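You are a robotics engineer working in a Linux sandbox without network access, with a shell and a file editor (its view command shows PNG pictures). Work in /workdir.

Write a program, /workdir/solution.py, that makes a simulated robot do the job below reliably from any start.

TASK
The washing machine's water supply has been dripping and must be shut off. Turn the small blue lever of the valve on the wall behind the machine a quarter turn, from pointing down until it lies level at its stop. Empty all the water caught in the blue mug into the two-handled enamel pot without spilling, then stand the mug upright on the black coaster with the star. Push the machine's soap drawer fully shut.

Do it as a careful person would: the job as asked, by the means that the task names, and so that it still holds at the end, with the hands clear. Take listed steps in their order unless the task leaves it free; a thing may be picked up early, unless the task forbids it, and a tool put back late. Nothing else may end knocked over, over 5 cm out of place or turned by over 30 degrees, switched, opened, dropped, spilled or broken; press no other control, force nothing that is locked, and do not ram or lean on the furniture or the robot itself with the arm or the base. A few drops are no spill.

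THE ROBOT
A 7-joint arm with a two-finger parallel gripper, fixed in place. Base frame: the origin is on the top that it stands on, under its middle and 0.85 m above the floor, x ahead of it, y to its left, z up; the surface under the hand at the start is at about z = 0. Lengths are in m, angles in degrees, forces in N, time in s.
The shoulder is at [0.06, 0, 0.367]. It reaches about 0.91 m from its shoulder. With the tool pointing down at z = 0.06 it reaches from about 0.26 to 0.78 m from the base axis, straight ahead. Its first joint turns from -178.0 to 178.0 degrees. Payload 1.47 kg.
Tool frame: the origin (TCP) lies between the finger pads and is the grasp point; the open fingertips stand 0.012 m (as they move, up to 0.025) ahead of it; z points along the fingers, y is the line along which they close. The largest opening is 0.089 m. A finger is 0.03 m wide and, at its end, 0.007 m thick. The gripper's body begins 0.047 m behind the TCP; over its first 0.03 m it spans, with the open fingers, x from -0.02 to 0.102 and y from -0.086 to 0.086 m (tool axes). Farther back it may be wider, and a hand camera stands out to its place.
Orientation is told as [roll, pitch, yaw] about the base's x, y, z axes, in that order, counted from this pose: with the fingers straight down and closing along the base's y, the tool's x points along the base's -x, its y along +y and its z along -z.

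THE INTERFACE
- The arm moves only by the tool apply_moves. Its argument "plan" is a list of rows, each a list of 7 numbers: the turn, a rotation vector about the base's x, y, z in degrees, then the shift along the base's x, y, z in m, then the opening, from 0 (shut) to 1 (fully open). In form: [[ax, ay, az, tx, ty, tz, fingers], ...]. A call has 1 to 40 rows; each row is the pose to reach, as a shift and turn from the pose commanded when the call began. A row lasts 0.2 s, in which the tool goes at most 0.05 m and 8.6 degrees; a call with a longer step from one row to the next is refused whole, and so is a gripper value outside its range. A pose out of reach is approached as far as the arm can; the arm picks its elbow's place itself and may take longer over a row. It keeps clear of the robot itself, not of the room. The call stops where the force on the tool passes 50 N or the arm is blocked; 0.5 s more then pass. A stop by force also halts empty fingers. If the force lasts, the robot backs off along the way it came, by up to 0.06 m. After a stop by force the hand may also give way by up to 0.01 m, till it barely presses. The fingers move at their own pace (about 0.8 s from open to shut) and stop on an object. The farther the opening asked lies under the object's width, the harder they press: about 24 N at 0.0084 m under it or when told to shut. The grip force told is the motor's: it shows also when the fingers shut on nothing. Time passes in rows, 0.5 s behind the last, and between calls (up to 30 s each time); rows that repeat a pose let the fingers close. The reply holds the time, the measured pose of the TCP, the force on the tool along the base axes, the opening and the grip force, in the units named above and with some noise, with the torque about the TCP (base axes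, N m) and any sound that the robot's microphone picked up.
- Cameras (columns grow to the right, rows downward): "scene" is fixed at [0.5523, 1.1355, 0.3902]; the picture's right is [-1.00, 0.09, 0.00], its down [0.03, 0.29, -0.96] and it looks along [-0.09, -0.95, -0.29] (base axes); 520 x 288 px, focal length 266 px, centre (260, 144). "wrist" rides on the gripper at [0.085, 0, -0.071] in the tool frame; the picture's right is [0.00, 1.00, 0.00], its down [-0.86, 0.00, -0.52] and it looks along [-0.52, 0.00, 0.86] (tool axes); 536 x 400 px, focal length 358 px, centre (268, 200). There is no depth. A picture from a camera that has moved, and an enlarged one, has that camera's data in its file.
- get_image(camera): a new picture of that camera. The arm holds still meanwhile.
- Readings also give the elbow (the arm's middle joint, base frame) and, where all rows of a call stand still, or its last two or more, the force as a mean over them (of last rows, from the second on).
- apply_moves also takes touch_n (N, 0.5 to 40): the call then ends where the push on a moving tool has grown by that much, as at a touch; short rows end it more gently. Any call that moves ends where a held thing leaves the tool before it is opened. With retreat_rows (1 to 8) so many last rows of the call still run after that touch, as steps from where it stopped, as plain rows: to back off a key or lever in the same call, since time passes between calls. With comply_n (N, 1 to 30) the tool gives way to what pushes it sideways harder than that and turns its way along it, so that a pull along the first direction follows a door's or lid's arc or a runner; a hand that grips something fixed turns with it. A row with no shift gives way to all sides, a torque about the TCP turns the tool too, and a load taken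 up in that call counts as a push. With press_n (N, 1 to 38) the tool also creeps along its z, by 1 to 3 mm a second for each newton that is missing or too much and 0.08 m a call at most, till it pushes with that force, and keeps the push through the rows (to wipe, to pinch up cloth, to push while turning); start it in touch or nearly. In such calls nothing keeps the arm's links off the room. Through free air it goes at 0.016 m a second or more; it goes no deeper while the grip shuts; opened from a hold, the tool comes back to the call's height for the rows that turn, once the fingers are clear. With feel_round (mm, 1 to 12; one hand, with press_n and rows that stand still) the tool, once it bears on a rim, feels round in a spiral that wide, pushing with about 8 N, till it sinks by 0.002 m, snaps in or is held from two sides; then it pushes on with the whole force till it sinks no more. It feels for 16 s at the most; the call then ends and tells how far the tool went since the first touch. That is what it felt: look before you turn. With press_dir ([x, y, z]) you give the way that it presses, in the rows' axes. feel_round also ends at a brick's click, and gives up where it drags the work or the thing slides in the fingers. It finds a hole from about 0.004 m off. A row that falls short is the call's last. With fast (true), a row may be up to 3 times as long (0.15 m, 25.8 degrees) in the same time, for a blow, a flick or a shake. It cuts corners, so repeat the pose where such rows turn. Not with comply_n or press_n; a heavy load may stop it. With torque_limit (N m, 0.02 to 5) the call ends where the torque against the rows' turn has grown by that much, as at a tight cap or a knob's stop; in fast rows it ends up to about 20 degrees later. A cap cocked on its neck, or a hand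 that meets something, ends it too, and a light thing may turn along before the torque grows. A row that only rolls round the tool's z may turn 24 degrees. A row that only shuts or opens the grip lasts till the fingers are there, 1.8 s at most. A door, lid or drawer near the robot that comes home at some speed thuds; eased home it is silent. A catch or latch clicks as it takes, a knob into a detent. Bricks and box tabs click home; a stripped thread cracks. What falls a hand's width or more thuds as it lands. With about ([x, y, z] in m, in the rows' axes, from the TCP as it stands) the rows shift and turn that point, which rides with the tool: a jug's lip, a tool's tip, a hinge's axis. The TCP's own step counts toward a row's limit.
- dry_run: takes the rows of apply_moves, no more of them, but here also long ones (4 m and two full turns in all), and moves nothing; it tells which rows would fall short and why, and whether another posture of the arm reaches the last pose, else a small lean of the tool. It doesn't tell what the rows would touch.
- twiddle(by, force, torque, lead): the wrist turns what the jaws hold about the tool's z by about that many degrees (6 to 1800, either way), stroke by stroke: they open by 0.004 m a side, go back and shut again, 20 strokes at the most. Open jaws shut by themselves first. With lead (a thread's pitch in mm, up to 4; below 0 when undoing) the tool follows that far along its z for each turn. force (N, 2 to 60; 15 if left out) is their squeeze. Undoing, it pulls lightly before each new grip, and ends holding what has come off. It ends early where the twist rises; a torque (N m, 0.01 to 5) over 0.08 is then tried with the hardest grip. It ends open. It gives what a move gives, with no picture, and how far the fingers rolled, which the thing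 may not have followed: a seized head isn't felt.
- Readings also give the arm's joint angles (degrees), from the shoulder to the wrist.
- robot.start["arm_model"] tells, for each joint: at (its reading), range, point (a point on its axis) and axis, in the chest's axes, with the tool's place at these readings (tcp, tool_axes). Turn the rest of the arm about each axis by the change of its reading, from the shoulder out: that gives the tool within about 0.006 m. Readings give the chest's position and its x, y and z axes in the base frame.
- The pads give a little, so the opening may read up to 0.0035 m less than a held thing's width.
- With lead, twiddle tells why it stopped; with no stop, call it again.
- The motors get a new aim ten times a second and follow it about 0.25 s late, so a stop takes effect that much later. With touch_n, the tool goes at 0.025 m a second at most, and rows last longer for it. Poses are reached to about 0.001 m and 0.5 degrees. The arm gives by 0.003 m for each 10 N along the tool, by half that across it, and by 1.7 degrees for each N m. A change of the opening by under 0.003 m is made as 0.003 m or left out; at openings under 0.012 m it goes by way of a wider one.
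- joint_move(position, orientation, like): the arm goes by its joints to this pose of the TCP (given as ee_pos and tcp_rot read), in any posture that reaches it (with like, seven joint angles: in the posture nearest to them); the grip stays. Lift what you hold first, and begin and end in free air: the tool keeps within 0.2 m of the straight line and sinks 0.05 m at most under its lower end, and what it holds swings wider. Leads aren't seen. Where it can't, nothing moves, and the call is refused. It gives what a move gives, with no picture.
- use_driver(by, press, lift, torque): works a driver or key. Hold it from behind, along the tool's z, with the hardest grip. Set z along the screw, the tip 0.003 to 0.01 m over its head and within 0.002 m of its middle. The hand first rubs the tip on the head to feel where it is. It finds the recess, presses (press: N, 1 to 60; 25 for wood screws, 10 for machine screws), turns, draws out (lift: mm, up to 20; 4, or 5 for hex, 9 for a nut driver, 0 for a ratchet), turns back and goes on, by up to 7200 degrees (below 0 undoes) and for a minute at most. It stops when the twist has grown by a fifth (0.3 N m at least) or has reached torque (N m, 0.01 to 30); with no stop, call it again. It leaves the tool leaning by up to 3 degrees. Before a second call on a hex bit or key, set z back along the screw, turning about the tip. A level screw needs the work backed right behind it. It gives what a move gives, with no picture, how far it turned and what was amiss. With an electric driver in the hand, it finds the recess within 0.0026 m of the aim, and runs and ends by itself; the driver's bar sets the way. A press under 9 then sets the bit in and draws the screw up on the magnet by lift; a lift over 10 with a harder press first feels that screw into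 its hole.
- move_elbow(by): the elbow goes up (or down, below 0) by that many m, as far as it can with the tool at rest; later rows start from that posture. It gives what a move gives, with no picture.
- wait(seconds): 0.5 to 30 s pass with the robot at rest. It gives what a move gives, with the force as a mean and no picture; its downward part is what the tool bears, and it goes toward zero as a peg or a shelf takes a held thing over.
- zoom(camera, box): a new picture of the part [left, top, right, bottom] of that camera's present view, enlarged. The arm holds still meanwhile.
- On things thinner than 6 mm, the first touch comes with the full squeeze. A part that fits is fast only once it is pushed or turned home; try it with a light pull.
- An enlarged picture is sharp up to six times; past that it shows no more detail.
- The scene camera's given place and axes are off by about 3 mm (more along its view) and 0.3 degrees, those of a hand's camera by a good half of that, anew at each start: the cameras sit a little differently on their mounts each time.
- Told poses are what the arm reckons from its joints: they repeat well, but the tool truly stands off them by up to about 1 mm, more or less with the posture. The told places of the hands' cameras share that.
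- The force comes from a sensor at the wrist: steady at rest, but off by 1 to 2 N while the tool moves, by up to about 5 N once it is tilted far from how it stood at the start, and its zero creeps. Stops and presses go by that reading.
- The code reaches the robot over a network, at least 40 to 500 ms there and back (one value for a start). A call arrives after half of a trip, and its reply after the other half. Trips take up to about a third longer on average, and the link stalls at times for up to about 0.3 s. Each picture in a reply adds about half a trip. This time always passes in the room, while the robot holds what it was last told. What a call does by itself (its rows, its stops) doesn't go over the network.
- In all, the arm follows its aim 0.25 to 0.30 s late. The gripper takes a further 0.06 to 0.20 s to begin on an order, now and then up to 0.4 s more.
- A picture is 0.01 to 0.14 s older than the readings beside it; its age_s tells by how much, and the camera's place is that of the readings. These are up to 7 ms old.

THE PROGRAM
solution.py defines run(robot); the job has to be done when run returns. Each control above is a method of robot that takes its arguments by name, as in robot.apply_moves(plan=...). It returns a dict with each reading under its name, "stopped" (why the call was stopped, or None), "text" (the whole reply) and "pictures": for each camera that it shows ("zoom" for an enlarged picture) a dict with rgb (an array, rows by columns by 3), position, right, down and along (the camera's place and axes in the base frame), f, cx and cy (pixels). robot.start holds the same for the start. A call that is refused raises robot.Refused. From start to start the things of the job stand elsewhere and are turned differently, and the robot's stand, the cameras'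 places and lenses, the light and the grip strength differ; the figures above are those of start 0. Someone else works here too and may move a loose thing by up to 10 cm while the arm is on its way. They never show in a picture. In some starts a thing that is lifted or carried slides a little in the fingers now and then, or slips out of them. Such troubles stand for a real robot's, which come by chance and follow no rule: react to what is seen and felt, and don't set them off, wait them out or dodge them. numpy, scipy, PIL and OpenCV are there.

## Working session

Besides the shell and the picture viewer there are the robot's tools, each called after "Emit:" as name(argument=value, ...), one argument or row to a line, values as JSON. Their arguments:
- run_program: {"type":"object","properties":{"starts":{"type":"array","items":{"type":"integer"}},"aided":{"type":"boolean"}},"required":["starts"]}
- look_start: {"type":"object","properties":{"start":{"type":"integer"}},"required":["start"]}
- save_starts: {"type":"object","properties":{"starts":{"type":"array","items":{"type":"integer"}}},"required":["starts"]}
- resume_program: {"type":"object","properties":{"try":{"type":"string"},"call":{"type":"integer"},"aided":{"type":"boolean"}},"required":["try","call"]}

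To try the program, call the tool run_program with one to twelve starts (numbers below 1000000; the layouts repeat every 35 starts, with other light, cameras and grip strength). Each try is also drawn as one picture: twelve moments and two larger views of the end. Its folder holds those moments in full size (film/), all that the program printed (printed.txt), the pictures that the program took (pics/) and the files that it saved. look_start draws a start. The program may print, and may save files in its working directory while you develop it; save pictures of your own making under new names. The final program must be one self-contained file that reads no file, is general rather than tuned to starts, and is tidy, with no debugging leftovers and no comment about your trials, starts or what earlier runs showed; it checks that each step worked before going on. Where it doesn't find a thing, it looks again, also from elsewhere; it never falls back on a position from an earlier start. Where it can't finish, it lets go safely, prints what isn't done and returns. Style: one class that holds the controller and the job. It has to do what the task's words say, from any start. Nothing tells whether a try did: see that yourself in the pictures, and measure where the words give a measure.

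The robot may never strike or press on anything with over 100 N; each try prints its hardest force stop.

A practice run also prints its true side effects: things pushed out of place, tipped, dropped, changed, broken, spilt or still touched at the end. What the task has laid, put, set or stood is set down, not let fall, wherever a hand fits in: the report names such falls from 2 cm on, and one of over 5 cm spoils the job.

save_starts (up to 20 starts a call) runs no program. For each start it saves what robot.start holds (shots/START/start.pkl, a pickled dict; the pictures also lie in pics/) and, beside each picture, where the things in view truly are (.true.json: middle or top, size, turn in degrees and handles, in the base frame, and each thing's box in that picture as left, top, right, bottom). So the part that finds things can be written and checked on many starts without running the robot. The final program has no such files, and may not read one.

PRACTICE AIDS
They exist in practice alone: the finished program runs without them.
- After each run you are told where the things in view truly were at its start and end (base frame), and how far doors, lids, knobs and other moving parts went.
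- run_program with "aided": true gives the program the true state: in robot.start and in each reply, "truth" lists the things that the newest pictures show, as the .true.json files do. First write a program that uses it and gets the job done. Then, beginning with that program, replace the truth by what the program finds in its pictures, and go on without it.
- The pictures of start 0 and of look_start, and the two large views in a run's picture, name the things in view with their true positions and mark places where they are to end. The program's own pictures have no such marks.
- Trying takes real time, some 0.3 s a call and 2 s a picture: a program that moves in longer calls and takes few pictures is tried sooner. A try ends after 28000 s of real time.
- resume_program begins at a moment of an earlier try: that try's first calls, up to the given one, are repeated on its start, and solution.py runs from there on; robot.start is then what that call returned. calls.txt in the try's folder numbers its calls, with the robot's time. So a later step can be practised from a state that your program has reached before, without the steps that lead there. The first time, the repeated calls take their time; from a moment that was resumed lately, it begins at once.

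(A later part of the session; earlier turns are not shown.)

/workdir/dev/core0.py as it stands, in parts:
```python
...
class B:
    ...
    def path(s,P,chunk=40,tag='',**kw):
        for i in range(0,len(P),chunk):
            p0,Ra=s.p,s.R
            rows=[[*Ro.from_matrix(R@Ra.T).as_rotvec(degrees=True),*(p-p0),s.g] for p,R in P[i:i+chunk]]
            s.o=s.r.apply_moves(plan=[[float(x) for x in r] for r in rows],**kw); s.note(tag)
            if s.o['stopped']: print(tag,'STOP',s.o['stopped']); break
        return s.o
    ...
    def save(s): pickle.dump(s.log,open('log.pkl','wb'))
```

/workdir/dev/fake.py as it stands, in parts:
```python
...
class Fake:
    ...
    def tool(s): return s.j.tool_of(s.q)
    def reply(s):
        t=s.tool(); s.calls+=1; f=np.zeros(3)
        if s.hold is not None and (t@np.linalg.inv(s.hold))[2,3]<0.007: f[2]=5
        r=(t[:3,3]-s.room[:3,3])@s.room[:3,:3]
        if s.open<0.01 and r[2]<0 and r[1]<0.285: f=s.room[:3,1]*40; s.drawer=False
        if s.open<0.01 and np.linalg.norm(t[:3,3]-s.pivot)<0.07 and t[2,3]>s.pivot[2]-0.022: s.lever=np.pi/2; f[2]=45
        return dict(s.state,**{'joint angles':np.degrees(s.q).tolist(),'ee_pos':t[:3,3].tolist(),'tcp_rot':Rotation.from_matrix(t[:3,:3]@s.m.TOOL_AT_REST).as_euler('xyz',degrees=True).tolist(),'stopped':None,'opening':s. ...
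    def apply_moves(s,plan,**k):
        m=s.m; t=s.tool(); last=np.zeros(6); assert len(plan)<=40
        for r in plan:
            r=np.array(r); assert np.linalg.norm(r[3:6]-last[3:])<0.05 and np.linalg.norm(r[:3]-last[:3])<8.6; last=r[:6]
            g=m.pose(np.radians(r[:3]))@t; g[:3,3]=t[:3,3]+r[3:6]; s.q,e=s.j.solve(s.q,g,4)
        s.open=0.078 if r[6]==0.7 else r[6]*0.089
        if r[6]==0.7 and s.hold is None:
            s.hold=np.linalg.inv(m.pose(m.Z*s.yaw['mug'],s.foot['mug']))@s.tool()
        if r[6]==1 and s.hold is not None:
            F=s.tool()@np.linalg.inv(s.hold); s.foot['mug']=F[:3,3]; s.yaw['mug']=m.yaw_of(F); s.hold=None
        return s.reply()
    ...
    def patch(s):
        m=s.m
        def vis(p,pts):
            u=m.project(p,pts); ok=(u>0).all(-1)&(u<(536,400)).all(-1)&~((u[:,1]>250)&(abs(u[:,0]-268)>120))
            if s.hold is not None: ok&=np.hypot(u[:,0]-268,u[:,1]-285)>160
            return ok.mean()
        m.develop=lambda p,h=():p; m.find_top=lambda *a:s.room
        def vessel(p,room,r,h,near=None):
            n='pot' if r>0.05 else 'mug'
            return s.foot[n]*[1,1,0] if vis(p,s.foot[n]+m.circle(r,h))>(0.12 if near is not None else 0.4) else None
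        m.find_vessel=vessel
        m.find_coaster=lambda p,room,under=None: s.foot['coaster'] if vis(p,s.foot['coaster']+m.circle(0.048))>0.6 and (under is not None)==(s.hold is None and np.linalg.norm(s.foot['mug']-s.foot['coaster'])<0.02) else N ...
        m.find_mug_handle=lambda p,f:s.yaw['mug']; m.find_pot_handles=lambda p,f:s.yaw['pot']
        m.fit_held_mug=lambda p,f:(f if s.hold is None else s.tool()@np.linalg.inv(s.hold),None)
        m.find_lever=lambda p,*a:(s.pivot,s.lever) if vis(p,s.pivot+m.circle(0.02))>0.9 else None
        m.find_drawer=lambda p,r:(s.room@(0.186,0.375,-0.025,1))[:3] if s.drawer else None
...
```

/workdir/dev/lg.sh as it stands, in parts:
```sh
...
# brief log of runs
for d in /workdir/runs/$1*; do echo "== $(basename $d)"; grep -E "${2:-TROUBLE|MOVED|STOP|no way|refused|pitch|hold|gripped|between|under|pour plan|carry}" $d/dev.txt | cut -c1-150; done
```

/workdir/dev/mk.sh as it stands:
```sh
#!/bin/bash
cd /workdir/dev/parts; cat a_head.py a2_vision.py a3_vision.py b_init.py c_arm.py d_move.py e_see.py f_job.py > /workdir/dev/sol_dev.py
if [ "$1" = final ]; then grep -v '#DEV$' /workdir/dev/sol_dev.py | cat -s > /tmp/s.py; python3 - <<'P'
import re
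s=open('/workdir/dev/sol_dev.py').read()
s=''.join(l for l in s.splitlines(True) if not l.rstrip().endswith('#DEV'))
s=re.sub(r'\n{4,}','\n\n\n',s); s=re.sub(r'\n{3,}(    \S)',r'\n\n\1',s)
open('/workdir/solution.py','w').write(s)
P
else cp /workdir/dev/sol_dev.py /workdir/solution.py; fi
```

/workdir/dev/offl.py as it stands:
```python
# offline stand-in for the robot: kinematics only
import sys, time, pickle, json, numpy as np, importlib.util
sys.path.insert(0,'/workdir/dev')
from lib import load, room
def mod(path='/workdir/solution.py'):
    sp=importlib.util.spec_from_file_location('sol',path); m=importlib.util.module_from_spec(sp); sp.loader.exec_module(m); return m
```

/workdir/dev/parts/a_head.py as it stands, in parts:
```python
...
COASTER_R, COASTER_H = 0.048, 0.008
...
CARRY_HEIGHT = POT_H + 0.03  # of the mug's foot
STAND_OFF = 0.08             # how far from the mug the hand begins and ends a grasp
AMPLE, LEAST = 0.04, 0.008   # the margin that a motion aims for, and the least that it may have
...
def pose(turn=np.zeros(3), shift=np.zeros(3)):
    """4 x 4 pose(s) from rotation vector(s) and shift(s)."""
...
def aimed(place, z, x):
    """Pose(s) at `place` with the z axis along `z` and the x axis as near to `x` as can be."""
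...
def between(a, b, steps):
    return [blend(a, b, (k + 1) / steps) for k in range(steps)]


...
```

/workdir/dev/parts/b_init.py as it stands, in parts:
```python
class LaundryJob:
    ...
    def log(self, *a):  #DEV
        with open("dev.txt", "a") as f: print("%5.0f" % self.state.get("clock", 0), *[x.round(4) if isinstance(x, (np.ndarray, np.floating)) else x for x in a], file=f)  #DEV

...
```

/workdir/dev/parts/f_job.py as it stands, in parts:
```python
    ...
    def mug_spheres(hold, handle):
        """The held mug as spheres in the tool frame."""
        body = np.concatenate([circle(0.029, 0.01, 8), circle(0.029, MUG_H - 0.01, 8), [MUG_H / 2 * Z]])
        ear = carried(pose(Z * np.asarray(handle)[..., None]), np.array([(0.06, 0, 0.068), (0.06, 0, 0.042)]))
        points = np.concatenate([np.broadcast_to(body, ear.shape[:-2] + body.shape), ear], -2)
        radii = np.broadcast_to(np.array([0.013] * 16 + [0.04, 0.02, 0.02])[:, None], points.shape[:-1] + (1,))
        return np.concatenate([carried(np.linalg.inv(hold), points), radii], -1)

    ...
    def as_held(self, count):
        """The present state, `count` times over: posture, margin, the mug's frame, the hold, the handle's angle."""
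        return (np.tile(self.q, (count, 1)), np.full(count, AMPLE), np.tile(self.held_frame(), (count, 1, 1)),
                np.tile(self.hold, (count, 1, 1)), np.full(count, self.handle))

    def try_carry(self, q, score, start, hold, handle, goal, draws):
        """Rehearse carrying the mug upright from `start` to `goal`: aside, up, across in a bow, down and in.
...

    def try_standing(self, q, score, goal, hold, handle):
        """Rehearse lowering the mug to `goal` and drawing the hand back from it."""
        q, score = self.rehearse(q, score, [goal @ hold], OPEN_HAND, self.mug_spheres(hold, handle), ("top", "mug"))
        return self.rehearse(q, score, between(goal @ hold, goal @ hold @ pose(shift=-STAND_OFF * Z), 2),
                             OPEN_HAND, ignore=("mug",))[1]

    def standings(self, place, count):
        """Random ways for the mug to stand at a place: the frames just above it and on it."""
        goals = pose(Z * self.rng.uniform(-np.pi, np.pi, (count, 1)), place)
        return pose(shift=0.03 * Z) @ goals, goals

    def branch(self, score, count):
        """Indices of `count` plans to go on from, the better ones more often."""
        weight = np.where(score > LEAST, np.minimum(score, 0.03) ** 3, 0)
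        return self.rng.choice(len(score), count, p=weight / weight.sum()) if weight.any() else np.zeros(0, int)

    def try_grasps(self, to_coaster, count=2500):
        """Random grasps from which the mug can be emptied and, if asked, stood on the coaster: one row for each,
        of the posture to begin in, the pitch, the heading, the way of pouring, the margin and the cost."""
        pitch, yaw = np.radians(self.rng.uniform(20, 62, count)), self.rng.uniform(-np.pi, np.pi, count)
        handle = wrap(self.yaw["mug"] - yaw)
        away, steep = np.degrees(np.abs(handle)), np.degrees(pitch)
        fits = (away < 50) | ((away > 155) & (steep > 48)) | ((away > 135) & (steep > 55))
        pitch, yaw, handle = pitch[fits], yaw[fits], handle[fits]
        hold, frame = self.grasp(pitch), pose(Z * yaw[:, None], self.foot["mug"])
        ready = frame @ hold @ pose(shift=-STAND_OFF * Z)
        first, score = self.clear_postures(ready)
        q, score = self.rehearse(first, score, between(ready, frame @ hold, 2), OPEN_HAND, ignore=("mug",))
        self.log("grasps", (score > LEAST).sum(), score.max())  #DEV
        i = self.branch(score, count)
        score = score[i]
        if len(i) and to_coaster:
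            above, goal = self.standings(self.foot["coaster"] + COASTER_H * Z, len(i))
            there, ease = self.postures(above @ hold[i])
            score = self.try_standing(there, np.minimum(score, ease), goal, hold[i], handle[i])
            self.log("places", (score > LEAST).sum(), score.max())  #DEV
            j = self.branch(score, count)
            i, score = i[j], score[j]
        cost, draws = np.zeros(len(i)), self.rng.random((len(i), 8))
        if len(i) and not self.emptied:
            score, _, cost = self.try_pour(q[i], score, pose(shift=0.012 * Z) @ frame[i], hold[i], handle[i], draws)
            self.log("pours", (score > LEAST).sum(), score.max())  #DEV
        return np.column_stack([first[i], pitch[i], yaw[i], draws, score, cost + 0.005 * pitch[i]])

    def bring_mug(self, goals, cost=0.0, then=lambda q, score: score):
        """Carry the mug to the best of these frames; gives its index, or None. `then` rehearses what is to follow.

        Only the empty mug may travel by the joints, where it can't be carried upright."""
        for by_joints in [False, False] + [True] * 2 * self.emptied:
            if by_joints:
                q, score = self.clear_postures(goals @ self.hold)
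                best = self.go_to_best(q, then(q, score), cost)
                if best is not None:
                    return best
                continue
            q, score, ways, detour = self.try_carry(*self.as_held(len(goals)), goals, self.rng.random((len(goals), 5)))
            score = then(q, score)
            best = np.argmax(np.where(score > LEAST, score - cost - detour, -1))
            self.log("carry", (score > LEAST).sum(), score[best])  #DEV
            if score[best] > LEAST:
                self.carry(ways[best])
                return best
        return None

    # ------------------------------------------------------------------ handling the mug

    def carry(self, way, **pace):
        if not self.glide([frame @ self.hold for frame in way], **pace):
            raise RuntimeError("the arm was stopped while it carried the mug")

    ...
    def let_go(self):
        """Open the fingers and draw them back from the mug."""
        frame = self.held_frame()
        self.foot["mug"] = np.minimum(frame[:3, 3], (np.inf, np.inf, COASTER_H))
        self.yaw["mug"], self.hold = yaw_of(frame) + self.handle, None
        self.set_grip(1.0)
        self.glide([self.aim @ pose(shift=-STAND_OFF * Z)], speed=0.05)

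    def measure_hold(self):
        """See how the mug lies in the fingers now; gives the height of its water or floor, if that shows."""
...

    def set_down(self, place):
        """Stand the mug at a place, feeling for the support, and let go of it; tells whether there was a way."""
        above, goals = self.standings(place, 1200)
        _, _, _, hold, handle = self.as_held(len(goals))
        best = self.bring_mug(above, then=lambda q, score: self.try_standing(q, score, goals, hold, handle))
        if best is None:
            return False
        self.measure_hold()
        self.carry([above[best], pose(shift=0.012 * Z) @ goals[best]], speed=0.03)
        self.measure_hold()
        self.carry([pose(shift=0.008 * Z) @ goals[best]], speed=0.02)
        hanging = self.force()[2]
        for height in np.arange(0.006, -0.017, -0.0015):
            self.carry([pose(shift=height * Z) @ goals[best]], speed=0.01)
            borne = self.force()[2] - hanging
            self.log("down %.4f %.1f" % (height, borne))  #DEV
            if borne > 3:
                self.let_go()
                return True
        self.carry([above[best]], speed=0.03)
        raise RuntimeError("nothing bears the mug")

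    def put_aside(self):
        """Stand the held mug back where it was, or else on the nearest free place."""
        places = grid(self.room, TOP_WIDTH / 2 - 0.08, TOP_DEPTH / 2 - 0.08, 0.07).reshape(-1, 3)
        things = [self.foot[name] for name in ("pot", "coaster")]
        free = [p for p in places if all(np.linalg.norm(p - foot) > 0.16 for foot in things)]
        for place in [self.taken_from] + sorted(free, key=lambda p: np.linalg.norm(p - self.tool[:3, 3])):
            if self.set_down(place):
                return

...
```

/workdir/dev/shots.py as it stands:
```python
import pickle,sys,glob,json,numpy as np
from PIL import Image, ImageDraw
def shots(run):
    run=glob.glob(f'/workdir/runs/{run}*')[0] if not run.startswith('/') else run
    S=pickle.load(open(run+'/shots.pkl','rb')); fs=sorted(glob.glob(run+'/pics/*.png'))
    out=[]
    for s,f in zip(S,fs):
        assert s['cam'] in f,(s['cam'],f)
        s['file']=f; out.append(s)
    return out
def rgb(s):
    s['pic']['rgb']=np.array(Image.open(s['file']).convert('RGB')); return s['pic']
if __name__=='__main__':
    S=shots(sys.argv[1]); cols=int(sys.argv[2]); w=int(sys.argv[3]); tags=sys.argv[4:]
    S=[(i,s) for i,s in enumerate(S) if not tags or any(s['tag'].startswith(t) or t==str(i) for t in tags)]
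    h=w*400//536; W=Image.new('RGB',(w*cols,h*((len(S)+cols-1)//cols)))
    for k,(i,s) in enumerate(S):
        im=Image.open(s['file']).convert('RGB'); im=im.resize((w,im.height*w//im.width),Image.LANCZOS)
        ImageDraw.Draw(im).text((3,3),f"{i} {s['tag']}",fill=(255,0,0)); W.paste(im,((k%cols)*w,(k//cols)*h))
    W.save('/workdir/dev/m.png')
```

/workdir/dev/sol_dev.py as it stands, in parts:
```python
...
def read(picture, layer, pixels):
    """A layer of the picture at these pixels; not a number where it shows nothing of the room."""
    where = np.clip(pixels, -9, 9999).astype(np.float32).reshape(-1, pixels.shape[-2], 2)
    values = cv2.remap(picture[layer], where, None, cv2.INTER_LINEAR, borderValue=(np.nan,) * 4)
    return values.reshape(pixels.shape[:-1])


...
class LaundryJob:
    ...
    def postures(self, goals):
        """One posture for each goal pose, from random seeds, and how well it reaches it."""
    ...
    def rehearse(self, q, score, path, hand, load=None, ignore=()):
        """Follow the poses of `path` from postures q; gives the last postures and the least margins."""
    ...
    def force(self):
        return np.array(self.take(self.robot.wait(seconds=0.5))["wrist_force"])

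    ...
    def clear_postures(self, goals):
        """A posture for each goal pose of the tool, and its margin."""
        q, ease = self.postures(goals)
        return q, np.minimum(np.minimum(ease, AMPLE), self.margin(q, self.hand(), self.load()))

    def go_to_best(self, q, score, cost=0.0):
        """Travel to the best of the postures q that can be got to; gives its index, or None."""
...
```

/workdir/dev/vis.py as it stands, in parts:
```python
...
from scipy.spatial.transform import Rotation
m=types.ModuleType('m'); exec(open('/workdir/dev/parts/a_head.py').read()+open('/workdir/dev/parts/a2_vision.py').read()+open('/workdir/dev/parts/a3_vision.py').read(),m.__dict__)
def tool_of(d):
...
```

```bash
cd /workdir/dev && python3 - <<'P'
s=open('fake.py').read()
s=s.replace("m.fit_held_mug=lambda p,f:(f if s.hold is None else s.tool()@np.linalg.inv(s.hold),None)","""def held(p,f):
            if s.hold is None: return f,None
            t=s.tool()@np.linalg.inv(s.hold); return m.aimed(t[:3,3],t[:3,2],f[:3,0]),None
        m.fit_held_mug=held""")
s=s.replace("return s.foot[n]*[1,1,0] if vis(","o=s.foot[n]*[1,1,0]; k=s.foot[n]+(0.095 if n=='mug' else 0.1)*m.Z-p['position']; o=p['position']+k*(h-p['position'][2])/k[2]-h*m.Z\n            return o if vis(")
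open('fake.py','w').write(s)
P
cat > fk.sh <<'E'
#!/bin/bash
# offline run of many starts; prints only the doubtful ones
export OMP_NUM_THREADS=1; cd /workdir/dev
(python3 -W ignore fake.py $(seq $1 2 $2) > /tmp/a.txt &  python3 -W ignore fake.py $(seq $(($1+1)) 2 $2) > /tmp/b.txt; wait); cat /tmp/a.txt /tmp/b.txt | sort -n | sed -E 's/ c[0-9]+ p[0-9]+//; s/P \[([0-9]+)[^]]*\]/P\1/; s/S \[([0-9]+)[^]]*\]/S\1/; s/ noway 0//' | grep -vE '^[0-9]+ Done\. [0-9]+s jh0 G [0-9]+ P[0-9]+ S[0-9]+ pitch \[\([^)]*\)\] pour \[.0\.0(2|19|18)[0-9]*.\] tip 0.0(1[2-9]|[234].) carry( [0-9]+:0\.0(1[2-9]|[234][0-9]))*$' | cut -c1-240
E
chmod +x fk.sh; ./fk.sh 0 99
```

```text
12 Done. 23s jh0 G 249 P119 S1 pitch [(21, 45)] pour ['0.018'] tip 0.024 carry 10:0.027 5:0.011
13 Done. 8s jh9 G 112 P185 S238 pitch [(61, 159)] pour ['0.022'] tip 0.022 carry 72:0.027 0:-1.000 0:-0.019
16 Done. 10s jh10 G 20 P71 S140 pitch [(55, -156)] pour ['0.022'] tip 0.022 carry 86:0.027 0:-0.001 0:-0.015
25 Done. 8s jh7 G 207 P207 S504 pitch [(54, -180)] pour ['0.022'] tip 0.022 carry 106:0.027 0:-0.062 0:-0.013
29 Done. 10s jh10 G 51 P371 S325 pitch [(56, -136)] pour ['0.022'] tip 0.022 carry 105:0.027 0:-0.009 0:-0.005
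32 Done. 22s jh0 G 147 P5 S75 pitch [(44, -49)] pour ['0.022'] tip 0.022 carry 122:0.027 2:0.008
50 Done. 8s jh0 G 69 P61 S544 pitch [(59, -173)] pour ['0.022'] tip 0.022 carry 4:0.010 142:0.019
52 ! the arm can't stand the mug on the coaster with this hold ! the arm can't stand the mug on the coaster with this hold ! the arm can't stand the mug on the coaster with this hold Done. 47s jh0 G 254 P85 S7 pitch [(34, 43), (39, 49), (33
69 Done. 7s jh0 G 142 P201 S364 pitch [(50, -166)] pour ['0.022'] tip 0.022 carry 96:0.027 125:0.011
86 Done. 6s jh0 G 189 P213 S339 pitch [(61, -48)] pour ['0.022'] tip 0.022 carry 121:0.027 0:-0.003 6:0.014
89 Done. 19s jh0 G 135 P112 S275 pitch [(54, -166)] pour ['0.022'] tip 0.022 carry 67:0.027 3:0.011 noway 2
93 Done. 6s jh7 G 112 P179 S352 pitch [(58, 155)] pour ['0.022'] tip 0.022 carry 87:0.027 0:-1.000 0:-0.018
96 Done. 7s jh7 G 32 P220 S320 pitch [(56, -137)] pour ['0.022'] tip 0.022 carry 94:0.027 0:-0.018 0:-0.008
98 Done. 6s jh7 G 105 P92 S624 pitch [(34, 48)] pour ['0.022'] tip 0.022 carry 0:-0.011 0:-0.011 351:0.020
```

```bash
cd /workdir/dev && python3 - <<'P'
p='parts/f_job.py'; s=open(p).read()
def rep(a,b):
    global s
    assert s.count(a)==1,(s.count(a),a)
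    s=s.replace(a,b)
def cut(a,b,new):
    global s
    i=s.index(a); j=s.index(b,i); s=s[:i]+new+s[j:]
cut('    def bring_mug(','    # ------------------------------------------------------------------ handling','''    def bring_mug(self, goals, cost=0.0, to_stand=False):
        """Carry the mug to the best of these frames, or over it if it is to stand there; gives its index, or None.

        Only the empty mug may travel by the joints, where it can't be carried upright."""
        def going_on(q, score, i):
            return self.try_standing(q, score, goals[i], self.hold, self.handle) if to_stand else score

        ends, cost = pose(shift=HOVER * to_stand * Z) @ goals, np.broadcast_to(cost, len(goals))
        there, room_there = self.clear_postures(ends @ self.hold)
        room_there, best = going_on(there, room_there, slice(None)), (LEAST, None, None)
        for _ in range(5):
            i = self.branch(room_there, 1000)
            if len(i) and best[0] < 0.015:
                q, score, ways, detour = self.try_carry(*self.as_held(len(i)), ends[i], self.rng.random((len(i), 5)))
                score = going_on(q, score, i)
                k = np.argmax(np.where(score > LEAST, score - cost[i] - detour, -1))
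                self.log("carry", (score > LEAST).sum(), score[k])  #DEV
                best = max(best, (score[k], i[k], ways[k]), key=lambda plan: plan[0])
        if best[1] is None:
            return self.go_to_best(there, room_there, cost) if self.emptied else None
        self.carry(best[2])
        return best[1]

''')
cut('    def try_standing(','    def branch(','''    def try_standing(self, q, score, goal, hold, handle):
        """Rehearse lowering the mug to `goal` and drawing the hand back from it."""
        q, score = self.rehearse(q, score, [goal @ hold], OPEN_HAND, self.mug_spheres(hold, handle), ("top", "mug"))
        return self.rehearse(q, score, between(goal @ hold, goal @ hold @ pose(shift=-STAND_OFF * Z), 2),
                             OPEN_HAND, ignore=("mug",))[1]

    def standings(self, place, count):
        """Random frames for the mug to stand at a place."""
        return pose(Z * self.rng.uniform(-np.pi, np.pi, (count, 1)), place)

''')
rep('''            above, goal = self.standings(self.foot["coaster"] + COASTER_H * Z, len(i))
            there, ease = self.postures(above @ hold[i])
''','''            goal = self.standings(self.foot["coaster"] + COASTER_H * Z, len(i))
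            there, ease = self.postures(goal @ hold[i])
''')
cut('        above, goals = self.standings(place, 1200)','''    def put_aside(''','''        goals = self.standings(place, 4000)
        best = self.bring_mug(goals, to_stand=True)
        if best is None:
            return False

        def lower(height, speed):
            self.carry([pose(shift=height * Z) @ goals[best]], speed=speed)

        for height in (HOVER, 0.012):
            lower(height, 0.03)
            self.measure_hold()
        lower(0.006, 0.02)
        hanging = self.force()[2]
        for height in np.arange(0.004, -0.017, -0.0015):
            lower(height, 0.01)
            borne = self.force()[2] - hanging
            self.log("down %.4f %.1f" % (height, borne))  #DEV
            if borne > 3:
                self.let_go()
                return True
        lower(HOVER, 0.03)
        raise RuntimeError("nothing bears the mug")

''')
open(p,'w').write(s)
p='parts/a_head.py'; s=open(p).read()
rep('STAND_OFF = 0.08 ','HOVER = 0.03                 # of its foot over the place where it is to stand\nSTAND_OFF = 0.08 ')
open(p,'w').write(s)
P
./mk.sh; ./fk.sh 0 99
```

```text
13 Done. 8s jh8 G 112 P178 S246 pitch [(59, 159)] pour ['0.022'] tip 0.022 carry 470:0.027 0:-0.004 0:-0.002 0:-0.004 0:-0.009 0:-0.005
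16 Done. 8s jh10 G 20 P86 S146 pitch [(55, -156)] pour ['0.022'] tip 0.022 carry 738:0.027 0:-0.001 0:-0.024 0:-0.003 0:-0.002 0:-0.005
29 Done. 9s jh19 G 51 P340 S321 pitch [(56, -136)] pour ['0.022'] tip 0.022 carry 728:0.027 0:-0.008 0:-0.003 0:-0.007 0:-0.021 0:-0.010
32 Done. 21s jh0 G 147 P2 S76 pitch [(45, -43)] pour ['0.022'] tip 0.022 carry 670:0.027 75:0.008 78:0.008 94:0.008 65:0.008 76:0.008
52 ! nothing bears the mug ! nothing bears the mug ! nothing bears the mug ! nothing bears the mug ! nothing bears the mug ! nothing bears the mug ! nothing bears the mug ! nothing bears the mug Not done: stand the mug on the coaster; shut 
96 Done. 11s jh0 G 32 P226 S317 pitch [(56, -137)] pour ['0.022'] tip 0.022 carry 741:0.027 2:0.009 0:-0.002 2:0.013 2:0.009 0:-0.000
97 Done. 9s jh0 G 97 P24 S348 pitch [(61, 3)] pour ['0.022'] tip 0.022 carry 102:0.027 5:0.015 7:0.013 2:0.013 5:0.011 6:0.015
```

```bash
cd /workdir/dev && python3 - <<'P'
s=open('fake.py').read()
s=s.replace("if s.hold is not None and (t@np.linalg.inv(s.hold))[2,3]<0.007: f[2]=5","if s.hold is not None:\n            F=(t@np.linalg.inv(s.hold))[:3,3]; f[2]=3000*max(0,0.008*(np.linalg.norm((F-s.foot['coaster'])[:2])<0.05)-F[2])")
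s=s.replace("s.foot['mug']=F[:3,3];","s.foot['mug']=F[:3,3]+0.001*m.Z;")
open('fake.py','w').write(s)
P
OMP_NUM_THREADS=1 python3 -W ignore fake.py 52 | cut -c1-300
```

```text
52 ! the arm can't stand the mug on the coaster with this hold Done. 35s c165 p45 jh0 G 254 P [85, 36, 39, 91, 3, 80, 30, 68, 7, 67, 20, 47, 38, 12, 113] S [7, 4, 6, 4, 1, 3, 1, 2, 4, 1, 4, 5, 3, 2, 2, 4, 7, 6, 7, 1, 7, 10, 7, 4, 4, 16, 3, 4, 2, 8] pitch [(34, 43), (29, 46)] pour ['0.022'] tip 0.022
```

Emit:
run_program(
  starts=[60,64,71,74,78,80,85,96],
  aided=true,
)

```text
start 60: the program ran to its end; ended at 309 s after 184 calls; force stops 0; side effects: none; picture: runs/015_start60/film.png
truly, at the start (base frame, m): washer stop valve lever middle [0.169, -0.793, 0.226], turned to 0.0 degrees (shut 0.0, open 90.0); mug middle [0.19, -0.281, 0.048], turned 29.0 degrees; enamel dye pot middle [0.376, -0.462, 0.05], turned 129.0 degrees; powdered coaster middle [0.151, -0.523, 0.004], turned -41.0 degrees; washing machine soap drawer middle [0.593, -0.447, -0.08], slid to 0.1 (shut 0.0, open 0.2)
truly, at the end (base frame, m): washer stop valve lever middle [0.186, -0.81, 0.25], turned to 90.0 degrees (shut 0.0, open 90.0); mug middle [0.162, -0.509, 0.056], turned 51.0 degrees; enamel dye pot middle [0.376, -0.462, 0.05], turned 129.0 degrees; powdered coaster middle [0.151, -0.523, 0.004], turned -41.0 degrees; washing machine soap drawer middle [0.522, -0.518, -0.08], slid to 0.0 (shut 0.0, open 0.2); washing machine plug middle [-0.078, -0.601, 0.243], turned 135.0 degrees; washing machine cord middle [-0.064, -0.62, 0.062]; laundry detergent middle [0.226, -0.764, 0.692], turned 135.0 degrees; powdered coaster middle [0.003, -0.427, 0.004], turned -135.0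 degrees
truly, parts that move: washer stop valve lever turns from 0 (shut) to 90 (open) degrees: 0 at the start, 0 to 90 on the way, 90 at the end; washing machine soap drawer slides from 0 (shut) to 200 (open) mm: 100 at the start, -0 to 100 on the way, 0 at the end; washing machine program dial turns from 0 (shut) to 315 (open) degrees: -0 at the start, -0 to -0 on the way, -0 at the end; washing machine power button slides from 0 (shut) to 2 (open) mm: -0 at the start, -0 to -0 on the way, -0 at the end; tumble dryer water tank slides from 0 (shut) to 200 (open) mm: 0 at the start, 0 to 0 on the way, 0 at the end; washing machine door turns from 0 (shut) to 130 (open) degrees: 0 at the start, 0 to 0 on the way, 0 at the end
! the mug is not to be seen standing on the machine
Done.

start 64: the program ran to its end; ended at 309 s after 180 calls; force stops 0; side effects: none; picture: runs/015_start64/film.png
truly, at the start (base frame, m): washer stop valve lever middle [0.098, -0.722, 0.226], turned to 0.0 degrees (shut 0.0, open 90.0); mug middle [0.006, -0.292, 0.048], turned 32.0 degrees; enamel dye pot middle [0.26, -0.458, 0.05], turned -75.0 degrees; powdered coaster middle [0.129, -0.679, 0.004], turned 15.0 degrees; washing machine soap drawer middle [0.522, -0.377, -0.08], slid to 0.1 (shut 0.0, open 0.2)
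truly, at the end (base frame, m): washer stop valve lever middle [0.115, -0.739, 0.25], turned to 90.0 degrees (shut 0.0, open 90.0); mug middle [0.115, -0.668, 0.056], turned 145.0 degrees; enamel dye pot middle [0.26, -0.458, 0.05], turned -75.0 degrees; powdered coaster middle [0.129, -0.679, 0.004], turned 15.0 degrees; washing machine soap drawer middle [0.452, -0.447, -0.08], slid to 0.0 (shut 0.0, open 0.2); washing machine cord middle [-0.134, -0.55, 0.062]; laundry detergent middle [0.156, -0.693, 0.692], turned 135.0 degrees; laundry detergent middle [-0.014, -0.523, 0.692], turned 135.0 degrees; powdered coaster middle [-0.108, -0.448, 0.004], turned -135.0 degrees
truly, parts that move: washer stop valve lever turns from 0 (shut) to 90 (open) degrees: 0 at the start, 0 to 90 on the way, 90 at the end; washing machine soap drawer slides from 0 (shut) to 200 (open) mm: 100 at the start, -0 to 100 on the way, 0 at the end; washing machine program dial turns from 0 (shut) to 315 (open) degrees: -0 at the start, -0 to -0 on the way, -0 at the end; tumble dryer water tank slides from 0 (shut) to 200 (open) mm: 0 at the start, 0 to 0 on the way, 0 at the end; washing machine door turns from 0 (shut) to 130 (open) degrees: 0 at the start, 0 to 0 on the way, 0 at the end
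Done.

start 71: the program ran to its end; ended at 241 s after 126 calls; force stops 0; side effects: none; picture: runs/015_start71/film.png
truly, at the start (base frame, m): washer stop valve lever middle [0.58, -0.442, 0.226], turned to 0.0 degrees (shut 0.0, open 90.0); mug middle [0.305, 0.021, 0.048], turned -169.0 degrees; enamel dye pot middle [0.575, -0.038, 0.05], turned -167.0 degrees; powdered coaster middle [0.481, -0.371, 0.004], turned 25.0 degrees; washing machine soap drawer middle [0.636, 0.103, -0.08], slid to 0.1 (shut 0.0, open 0.2)
truly, at the end (base frame, m): washer stop valve lever middle [0.604, -0.442, 0.25], turned to 90.0 degrees (shut 0.0, open 90.0); mug middle [0.458, -0.377, 0.056], turned -163.0 degrees; enamel dye pot middle [0.575, -0.038, 0.05], turned -167.0 degrees; powdered coaster middle [0.481, -0.371, 0.004], turned 25.0 degrees; washing machine soap drawer middle [0.636, 0.003, -0.08], slid to 0.0 (shut 0.0, open 0.2); laundry detergent middle [0.6, -0.38, 0.692], turned 180.0 degrees; washing machine cord middle [0.294, -0.484, 0.062]; powdered coaster middle [0.284, -0.3, 0.004], turned -90.0 degrees; laundry detergent middle [0.36, -0.38, 0.692], turned 180.0 degrees
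truly, parts that move: washer stop valve lever turns from 0 (shut) to 90 (open) degrees: 0 at the start, 0 to 90 on the way, 90 at the end; washing machine soap drawer slides from 0 (shut) to 200 (open) mm: 100 at the start, -0 to 100 on the way, 0 at the end; washing machine program dial turns from 0 (shut) to 315 (open) degrees: -0 at the start, -0 to -0 on the way, -0 at the end; washing machine power button slides from 0 (shut) to 2 (open) mm: -0 at the start, -0 to -0 on the way, -0 at the end; washing machine start button slides from 0 (shut) to 2 (open) mm: -0 at the start, -0 to -0 on the way, -0 at the end; tumble dryer water tank slides from 0 (shut) to 200 (open) mm: 0 at the start, 0 to 0 on the way, 0 at the end; washing machine door turns from 0 (shut) to 130 (open) degrees: 0 at the start, 0 to 0 on the way, 0 at the end
Done.

start 74: the program ran to its end; ended at 279 s after 133 calls; force stops 0; side effects: none; picture: runs/015_start74/film.png
truly, at the start (base frame, m): washer stop valve lever middle [0.58, -0.442, 0.226], turned to 0.0 degrees (shut 0.0, open 90.0); mug middle [0.362, -0.075, 0.048], turned -153.0 degrees; enamel dye pot middle [0.508, -0.335, 0.05], turned -16.0 degrees; powdered coaster middle [0.203, -0.217, 0.004], turned 10.0 degrees; washing machine soap drawer middle [0.636, 0.103, -0.08], slid to 0.1 (shut 0.0, open 0.2)
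truly, at the end (base frame, m): washer stop valve lever middle [0.604, -0.442, 0.25], turned to 90.0 degrees (shut 0.0, open 90.0); mug middle [0.186, -0.209, 0.055], turned 153.0 degrees; enamel dye pot middle [0.508, -0.335, 0.05], turned -16.0 degrees; powdered coaster middle [0.203, -0.217, 0.004], turned 10.0 degrees; washing machine soap drawer middle [0.636, 0.003, -0.08], slid to 0.0 (shut 0.0, open 0.2); washing machine plug middle [0.27, -0.481, 0.243], turned 180.0 degrees; laundry detergent middle [0.6, -0.38, 0.692], turned 180.0 degrees; powdered coaster middle [0.24, -0.351, 0.004], turned -90.0 degrees
truly, parts that move: washer stop valve lever turns from 0 (shut) to 90 (open) degrees: 0 at the start, 0 to 90 on the way, 90 at the end; washing machine soap drawer slides from 0 (shut) to 200 (open) mm: 100 at the start, -0 to 100 on the way, 0 at the end; washing machine program dial turns from 0 (shut) to 315 (open) degrees: -0 at the start, -0 to -0 on the way, -0 at the end; tumble dryer water tank slides from 0 (shut) to 200 (open) mm: 0 at the start, 0 to 0 on the way, 0 at the end; washing machine door turns from 0 (shut) to 130 (open) degrees: 0 at the start, 0 to 0 on the way, 0 at the end
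Done.

start 78: the program ran to its end; ended at 256 s after 146 calls; force stops 0; side effects: none; picture: runs/015_start78/film.png
truly, at the start (base frame, m): washer stop valve lever middle [0.687, 0.134, 0.226], turned to 0.0 degrees (shut 0.0, open 90.0); mug middle [0.355, 0.215, 0.048], turned -13.0 degrees; enamel dye pot middle [0.513, 0.391, 0.05], turned 37.0 degrees; powdered coaster middle [0.491, 0.101, 0.004], turned 144.0 degrees; washing machine soap drawer middle [0.341, 0.558, -0.08], slid to 0.1 (shut 0.0, open 0.2); laundry detergent middle [0.488, 0.021, 0.692], turned -135.0 degrees; washing machine plug middle [0.495, -0.113, 0.243], turned -135.0 degrees; small spray bottle middle [0.318, -0.148, 0.662], turned -135.0 degrees; powdered coaster middle [0.371, 0.017, 0.004], turned -45.0 degrees; laundry detergent middle [0.658, 0.191, 0.692], turned -135.0 degrees; washing machine cord middle [0.514, -0.099, 0.062]
truly, at the end (base frame, m): washer stop valve lever middle [0.704, 0.151, 0.25], turned to 90.0 degrees (shut 0.0, open 90.0); mug middle [0.509, 0.092, 0.056], turned -32.0 degrees; enamel dye pot middle [0.513, 0.391, 0.05], turned 37.0 degrees; washing machine soap drawer middle [0.412, 0.487, -0.08], slid to 0.0 (shut 0.0, open 0.2); laundry detergent middle [0.658, 0.191, 0.692], turned -135.0 degrees; washing machine cord middle [0.514, -0.099, 0.062]; powdered coaster middle [0.371, 0.017, 0.004], turned -45.0 degrees; laundry detergent middle [0.488, 0.021, 0.692], turned -135.0 degrees
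truly, parts that move: washer stop valve lever turns from 0 (shut) to 90 (open) degrees: 0 at the start, 0 to 90 on the way, 90 at the end; washing machine soap drawer slides from 0 (shut) to 200 (open) mm: 100 at the start, -0 to 100 on the way, 0 at the end; washing machine program dial turns from 0 (shut) to 315 (open) degrees: -0 at the start, -0 to -0 on the way, -0 at the end; tumble dryer water tank slides from 0 (shut) to 200 (open) mm: 0 at the start, 0 to 0 on the way, 0 at the end; washing machine door turns from 0 (shut) to 130 (open) degrees: 0 at the start, 0 to 0 on the way, 0 at the end
Done.

start 80: the program ran to its end; ended at 274 s after 158 calls; force stops 0; side effects: none; picture: runs/015_start80/film.png
truly, at the start (base frame, m): washer stop valve lever middle [0.722, 0.098, 0.226], turned to 0.0 degrees (shut 0.0, open 90.0); mug middle [0.215, 0.253, 0.048], turned -15.0 degrees; enamel dye pot middle [0.392, 0.373, 0.05], turned -128.0 degrees; powdered coaster middle [0.611, 0.197, 0.004], turned -8.0 degrees; washing machine soap drawer middle [0.376, 0.522, -0.08], slid to 0.1 (shut 0.0, open 0.2)
truly, at the end (base frame, m): washer stop valve lever middle [0.739, 0.115, 0.25], turned to 90.0 degrees (shut 0.0, open 90.0); mug middle [0.591, 0.2, 0.056], turned 165.0 degrees; enamel dye pot middle [0.392, 0.373, 0.05], turned -128.0 degrees; powdered coaster middle [0.611, 0.197, 0.004], turned -8.0 degrees; washing machine soap drawer middle [0.447, 0.452, -0.08], slid to 0.0 (shut 0.0, open 0.2); washing machine plug middle [0.531, -0.149, 0.243], turned -135.0 degrees; laundry detergent middle [0.693, 0.156, 0.692], turned -135.0 degrees; washing machine cord middle [0.55, -0.134, 0.062]
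truly, parts that move: washer stop valve lever turns from 0 (shut) to 90 (open) degrees: 0 at the start, 0 to 90 on the way, 90 at the end; washing machine soap drawer slides from 0 (shut) to 200 (open) mm: 100 at the start, -0 to 100 on the way, 0 at the end; washing machine program dial turns from 0 (shut) to 315 (open) degrees: -0 at the start, -0 to -0 on the way, -0 at the end; tumble dryer water tank slides from 0 (shut) to 200 (open) mm: 0 at the start, 0 to 0 on the way, 0 at the end; washing machine door turns from 0 (shut) to 130 (open) degrees: 0 at the start, 0 to 0 on the way, 0 at the end
Done.

start 85: the program ran to its end; ended at 273 s after 153 calls; force stops 0; side effects: none; picture: runs/015_start85/film.png
truly, at the start (base frame, m): washer stop valve lever middle [0.758, 0.134, 0.226], turned to 0.0 degrees (shut 0.0, open 90.0); mug middle [0.235, 0.182, 0.048], turned -93.0 degrees; enamel dye pot middle [0.479, 0.337, 0.05], turned -120.0 degrees; powdered coaster middle [0.65, 0.142, 0.004], turned 47.0 degrees; washing machine soap drawer middle [0.412, 0.558, -0.08], slid to 0.1 (shut 0.0, open 0.2)
truly, at the end (base frame, m): washer stop valve lever middle [0.775, 0.151, 0.25], turned to 90.0 degrees (shut 0.0, open 90.0); mug middle [0.652, 0.127, 0.056], turned -79.0 degrees; enamel dye pot middle [0.479, 0.337, 0.05], turned -120.0 degrees; powdered coaster middle [0.65, 0.142, 0.004], turned 47.0 degrees; washing machine soap drawer middle [0.482, 0.487, -0.08], slid to 0.0 (shut 0.0, open 0.2); washing machine cord middle [0.585, -0.099, 0.062]; laundry detergent middle [0.728, 0.191, 0.692], turned -135.0 degrees; powdered coaster middle [0.394, 0.016, 0.004], turned -45.0 degrees; laundry detergent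 middle [0.559, 0.021, 0.692], turned -135.0 degrees
truly, parts that move: washer stop valve lever turns from 0 (shut) to 90 (open) degrees: 0 at the start, 0 to 90 on the way, 90 at the end; washing machine soap drawer slides from 0 (shut) to 200 (open) mm: 100 at the start, -0 to 100 on the way, 0 at the end; washing machine program dial turns from 0 (shut) to 315 (open) degrees: -0 at the start, -0 to -0 on the way, -0 at the end; tumble dryer water tank slides from 0 (shut) to 200 (open) mm: 0 at the start, 0 to 0 on the way, 0 at the end; washing machine door turns from 0 (shut) to 130 (open) degrees: 0 at the start, 0 to 0 on the way, 0 at the end
Done.

start 96: the program ran to its end; ended at 348 s after 172 calls; force stops 0; side effects: none; picture: runs/015_start96/film.png
truly, at the start (base frame, m): washer stop valve lever middle [0.793, 0.169, 0.226], turned to 0.0 degrees (shut 0.0, open 90.0); mug middle [0.29, 0.207, 0.048], turned 72.0 degrees; enamel dye pot middle [0.531, 0.398, 0.05], turned 145.0 degrees; powdered coaster middle [0.532, 0.019, 0.004], turned 133.0 degrees; washing machine soap drawer middle [0.447, 0.593, -0.08], slid to 0.1 (shut 0.0, open 0.2)
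truly, at the end (base frame, m): washer stop valve lever middle [0.81, 0.186, 0.25], turned to 90.0 degrees (shut 0.0, open 90.0); mug middle [0.539, 0.037, 0.055], turned 69.0 degrees; enamel dye pot middle [0.531, 0.398, 0.05], turned 145.0 degrees; powdered coaster middle [0.533, 0.019, 0.004], turned 133.0 degrees; washing machine soap drawer middle [0.518, 0.522, -0.08], slid to 0.0 (shut 0.0, open 0.2); washing machine plug middle [0.601, -0.078, 0.243], turned -135.0 degrees; laundry detergent middle [0.764, 0.227, 0.692], turned -135.0 degrees; washing machine cord middle [0.62, -0.063, 0.062]
truly, parts that move: washer stop valve lever turns from 0 (shut) to 90 (open) degrees: 0 at the start, 0 to 90 on the way, 90 at the end; washing machine soap drawer slides from 0 (shut) to 200 (open) mm: 100 at the start, -0 to 100 on the way, 0 at the end; washing machine program dial turns from 0 (shut) to 315 (open) degrees: -0 at the start, -0 to -0 on the way, -0 at the end; tumble dryer water tank slides from 0 (shut) to 200 (open) mm: 0 at the start, 0 to 0 on the way, 0 at the end; tumble dryer program dial turns from 0 (shut) to 315 (open) degrees: -0 at the start, -0 to -0 on the way, -0 at the end; washing machine door turns from 0 (shut) to 130 (open) degrees: 0 at the start, 0 to 0 on the way, 0 at the end
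Done.
```

```bash
cd /workdir && cat > dev/sumr.py <<'P'
# one line per run: slides, tilt, troubles; montage of the mug after the pour
import sys,glob,re,numpy as np; sys.path.insert(0,'/workdir/dev')
import shots
from PIL import Image, ImageDraw
ims=[]
for d in sorted(glob.glob(f'/workdir/runs/{sys.argv[1]}*'),key=lambda d:int(d.split('start')[1])):
    L=open(d+'/dev.txt').read().replace('[',' ').replace(']',' ').split('\n'); o=[]
    for l in L:
        w=l.split()
        if len(w)<2: continue
        if w[1]=='pitch': o.append(f'p{w[2][:-2]}/h{w[4][:-2]}')
        if w[1]=='gripped': o.append(f'g{w[3]}')
        if w[1:3]==['pour','plan']: u=float(w[4]); o.append('side%.0f'%(np.sign(u-.5)*(25+46*abs(2*u-1)**.5)))
        if w[1]=='hold':
            v=np.array(w[3:9],float)
            if np.abs(v[:3]).max()>0.0025 or np.abs(v[3:5]).max()>2.5: o.append('%ss(%.0f %.0f %.0f|%.0f %.0f)'%(w[0],*v[:3]*1e3,*v[3:5]))
            lv=w[9]
        if w[1]=='down': dn=w[2]+':'+w[3]
        if w[1] in('TROUBLE','MOVED','STOP') or w[1:3] in(['no','way'],['hop','refused']): o.append(' '.join(w)[:70])
        if w[1]=='tip' and float(w[3])<0.01: o.append('tip'+w[3])
        if w[1]=='push': pu=w[3]+'N '+w[-1]
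        if w[1]=='lever' and 'None' not in l: la=re.findall(r'float64\((.*?)\)',l)[0]
    print(d.split('start')[1],*o,'lv',lv,'down',dn,'drawer',pu,'lever',la,'pics',len(glob.glob(d+'/pics/*.png')))
    S=[s for s in shots.shots(d) if s['tag'].startswith('set_down')]
    if S:
        im=Image.open(S[-1]['file']).convert('RGB').crop((88,100,448,400)).resize((210,175),Image.LANCZOS); ImageDraw.Draw(im).text((3,3),d.split('start')[1],fill=(255,0,0)); ims.append(im)
W=Image.new('RGB',(210*min(6,len(ims)),175*((len(ims)+5)//6)))
for k,im in enumerate(ims): W.paste(im,(k%6*210,k//6*175))
W.save('/workdir/dev/m.png')
P
python3 dev/sumr.py 015; sed -n '/down/,/TROUBLE/p' runs/015_start60/dev.txt | grep -E "notice|TROUBLE" | cut -c1-170 | head -20; grep -E "notice" runs/015_start64/dev.txt | cut -c1-150 | head -24
```

```text
60 p52/h-161 g28.5 69s(-0 -1 8|0 0) side62 87s(3 0 -0|3 -1) 276 TROUBLE RuntimeError('the mug is not to be seen standing on the ma lv 0.0078 down -0.0005:3.6 drawer 14.4N True lever 90.3 pics 58
64 p56/h-149 g28.2 128s(2 0 3|0 0) side-59 145s(0 -0 0|-4 -1) 151s(-0 1 -0|4 0) lv 0.0082 down -0.0020:5.0 drawer 13.0N True lever 89.9 pics 34
71 p30/h-50 g27.9 side66 102s(-0 -0 -0|-1 4) 109s(-0 1 -1|-1 -3) 144s(-1 0 -2|3 2) lv 0.0228 down -0.0005:6.8 drawer 12.9N True lever 89.9 pics 33
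74 p32/h-15 g21.8 95s(-1 -1 4|-0 -0) side66 111s(-0 0 0|3 -1) lv 0.0072 down -0.0020:5.8 drawer 12.5N True lever 90.0 pics 33
78 p37/h19 g27.9 89s(-1 2 4|-2 0) side61 98s(0 0 -8|2 1) 106s(-0 -0 1|-6 3) 112s(0 -0 -1|4 -4) 118s(1 -0 -1|3 -2) 145s(-1 -0 -7|-0 -0) lv 0.0085 down -0.0005:3.1 drawer 12.5N True lever 90.2 pics 31
80 p56/h163 g27.6 83s(1 -2 3|-0 -0) side-59 103s(0 -0 -1|-2 -4) 111s(-2 -1 0|2 4) lv 0.0074 down -0.0005:3.3 drawer 13.3N True lever 89.7 pics 31
85 p27/h2 g28.1 side59 lv 0.0113 down -0.0005:5.4 drawer 12.6N True lever 89.9 pics 33
96 p57/h148 g28.3 side63 126s(1 2 1|0 -4) 299 no way 137 299 no way 132 299 no way 135 299 no way 150 lv 0.007 down -0.0020:5.6 drawer 14.6N True lever 90.1 pics 31
  150 notice 24 mug
  152 notice 25 None pot [ 0.3788 -0.4615  0.    ] -50 mug [ 0.1499 -0.5225  0.008 ] -314
  154 notice 26 mug pot [ 0.3792 -0.4614  0.    ] -50
  158 notice 27 None pot [ 0.3748 -0.4613  0.    ] -50 mug [ 0.1475 -0.5219  0.008 ] -314
  160 notice 28 mug
  162 notice 29 None pot [ 0.3785 -0.4602  0.    ] -50 mug [ 0.1508 -0.5205  0.008 ] -314
  164 notice 30 mug
  169 notice 31 None coaster [ 0.1544 -0.5234  0.    ] None mug [ 0.1532 -0.5224  0.008 ] -314
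  171 notice 32 mug mug [ 0.1504 -0.5221  0.008 ] 50
  237 notice 36 mug
  241 notice 37 None pot [ 0.3784 -0.4615  0.    ] -50
  243 notice 38 None pot [ 0.3742 -0.462   0.    ] -50
  246 notice 39 None pot [ 0.3768 -0.4607  0.    ] -50
  249 notice 40 None mug [ 0.1517 -0.5235  0.008 ] 50
  252 notice 41 mug
  256 notice 42 None pot [ 0.378  -0.4645  0.    ] -50
  260 notice 43 None pot [ 0.3789 -0.4614  0.    ] -50 mug [ 0.1499 -0.5222  0.008 ] 50
  262 notice 44 mug
  265 notice 45 None pot [ 0.3742 -0.4617  0.    ] -50
  268 notice 46 None pot [ 0.376  -0.4612  0.    ] -50
    0 notice 1 None
    3 notice 2 None coaster [ 0.1293 -0.6797  0.    ] None pot [ 0.2605 -0.459   0.    ] -76
    6 notice 3 None pot [ 0.2609 -0.4588  0.    ] -76
   10 notice 4 None coaster [ 0.1296 -0.6791  0.    ] None pot [ 0.2608 -0.4585  0.    ] -76
   12 notice 5 None coaster [ 0.1296 -0.6791  0.    ] None pot [ 0.2605 -0.4584  0.    ] -76 mug [-0.0083 -0.3018  0.    ] None
   96 notice 11 coaster coaster [ 0.1292 -0.6789  0.    ] None
   99 notice 12 pot pot [ 0.2607 -0.4587  0.    ] -76
  102 notice 13 mug mug [-0.009  -0.3017  0.    ] 34
  121 notice 14 mug mug [-0.0094 -0.3023  0.    ] 32
  139 notice 19 None coaster [ 0.1288 -0.6796  0.    ] None pot [ 0.2604 -0.4583  0.    ] -76
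  173 notice 24 None coaster [ 0.1289 -0.6791  0.    ] None
  228 notice 27 mug mug [ 0.1297 -0.6784  0.008 ] 146
  302 notice 31 mug mug [ 0.1302 -0.6788  0.008 ] 146Traceback (most recent call last):
    fh = fp.fileno()
         ^^^^^^^^^
AttributeError: '_idat' object has no attribute 'fileno'

During handling of the above exception, another exception occurred:

Traceback (most recent call last):
  File "/workdir/dev/sumr.py", line 29, in <module>
    W.save('/workdir/dev/m.png')
    ~~~~~~^^^^^^^^^^^^^^^^^^^^^^
ValueError: cannot write empty image
```

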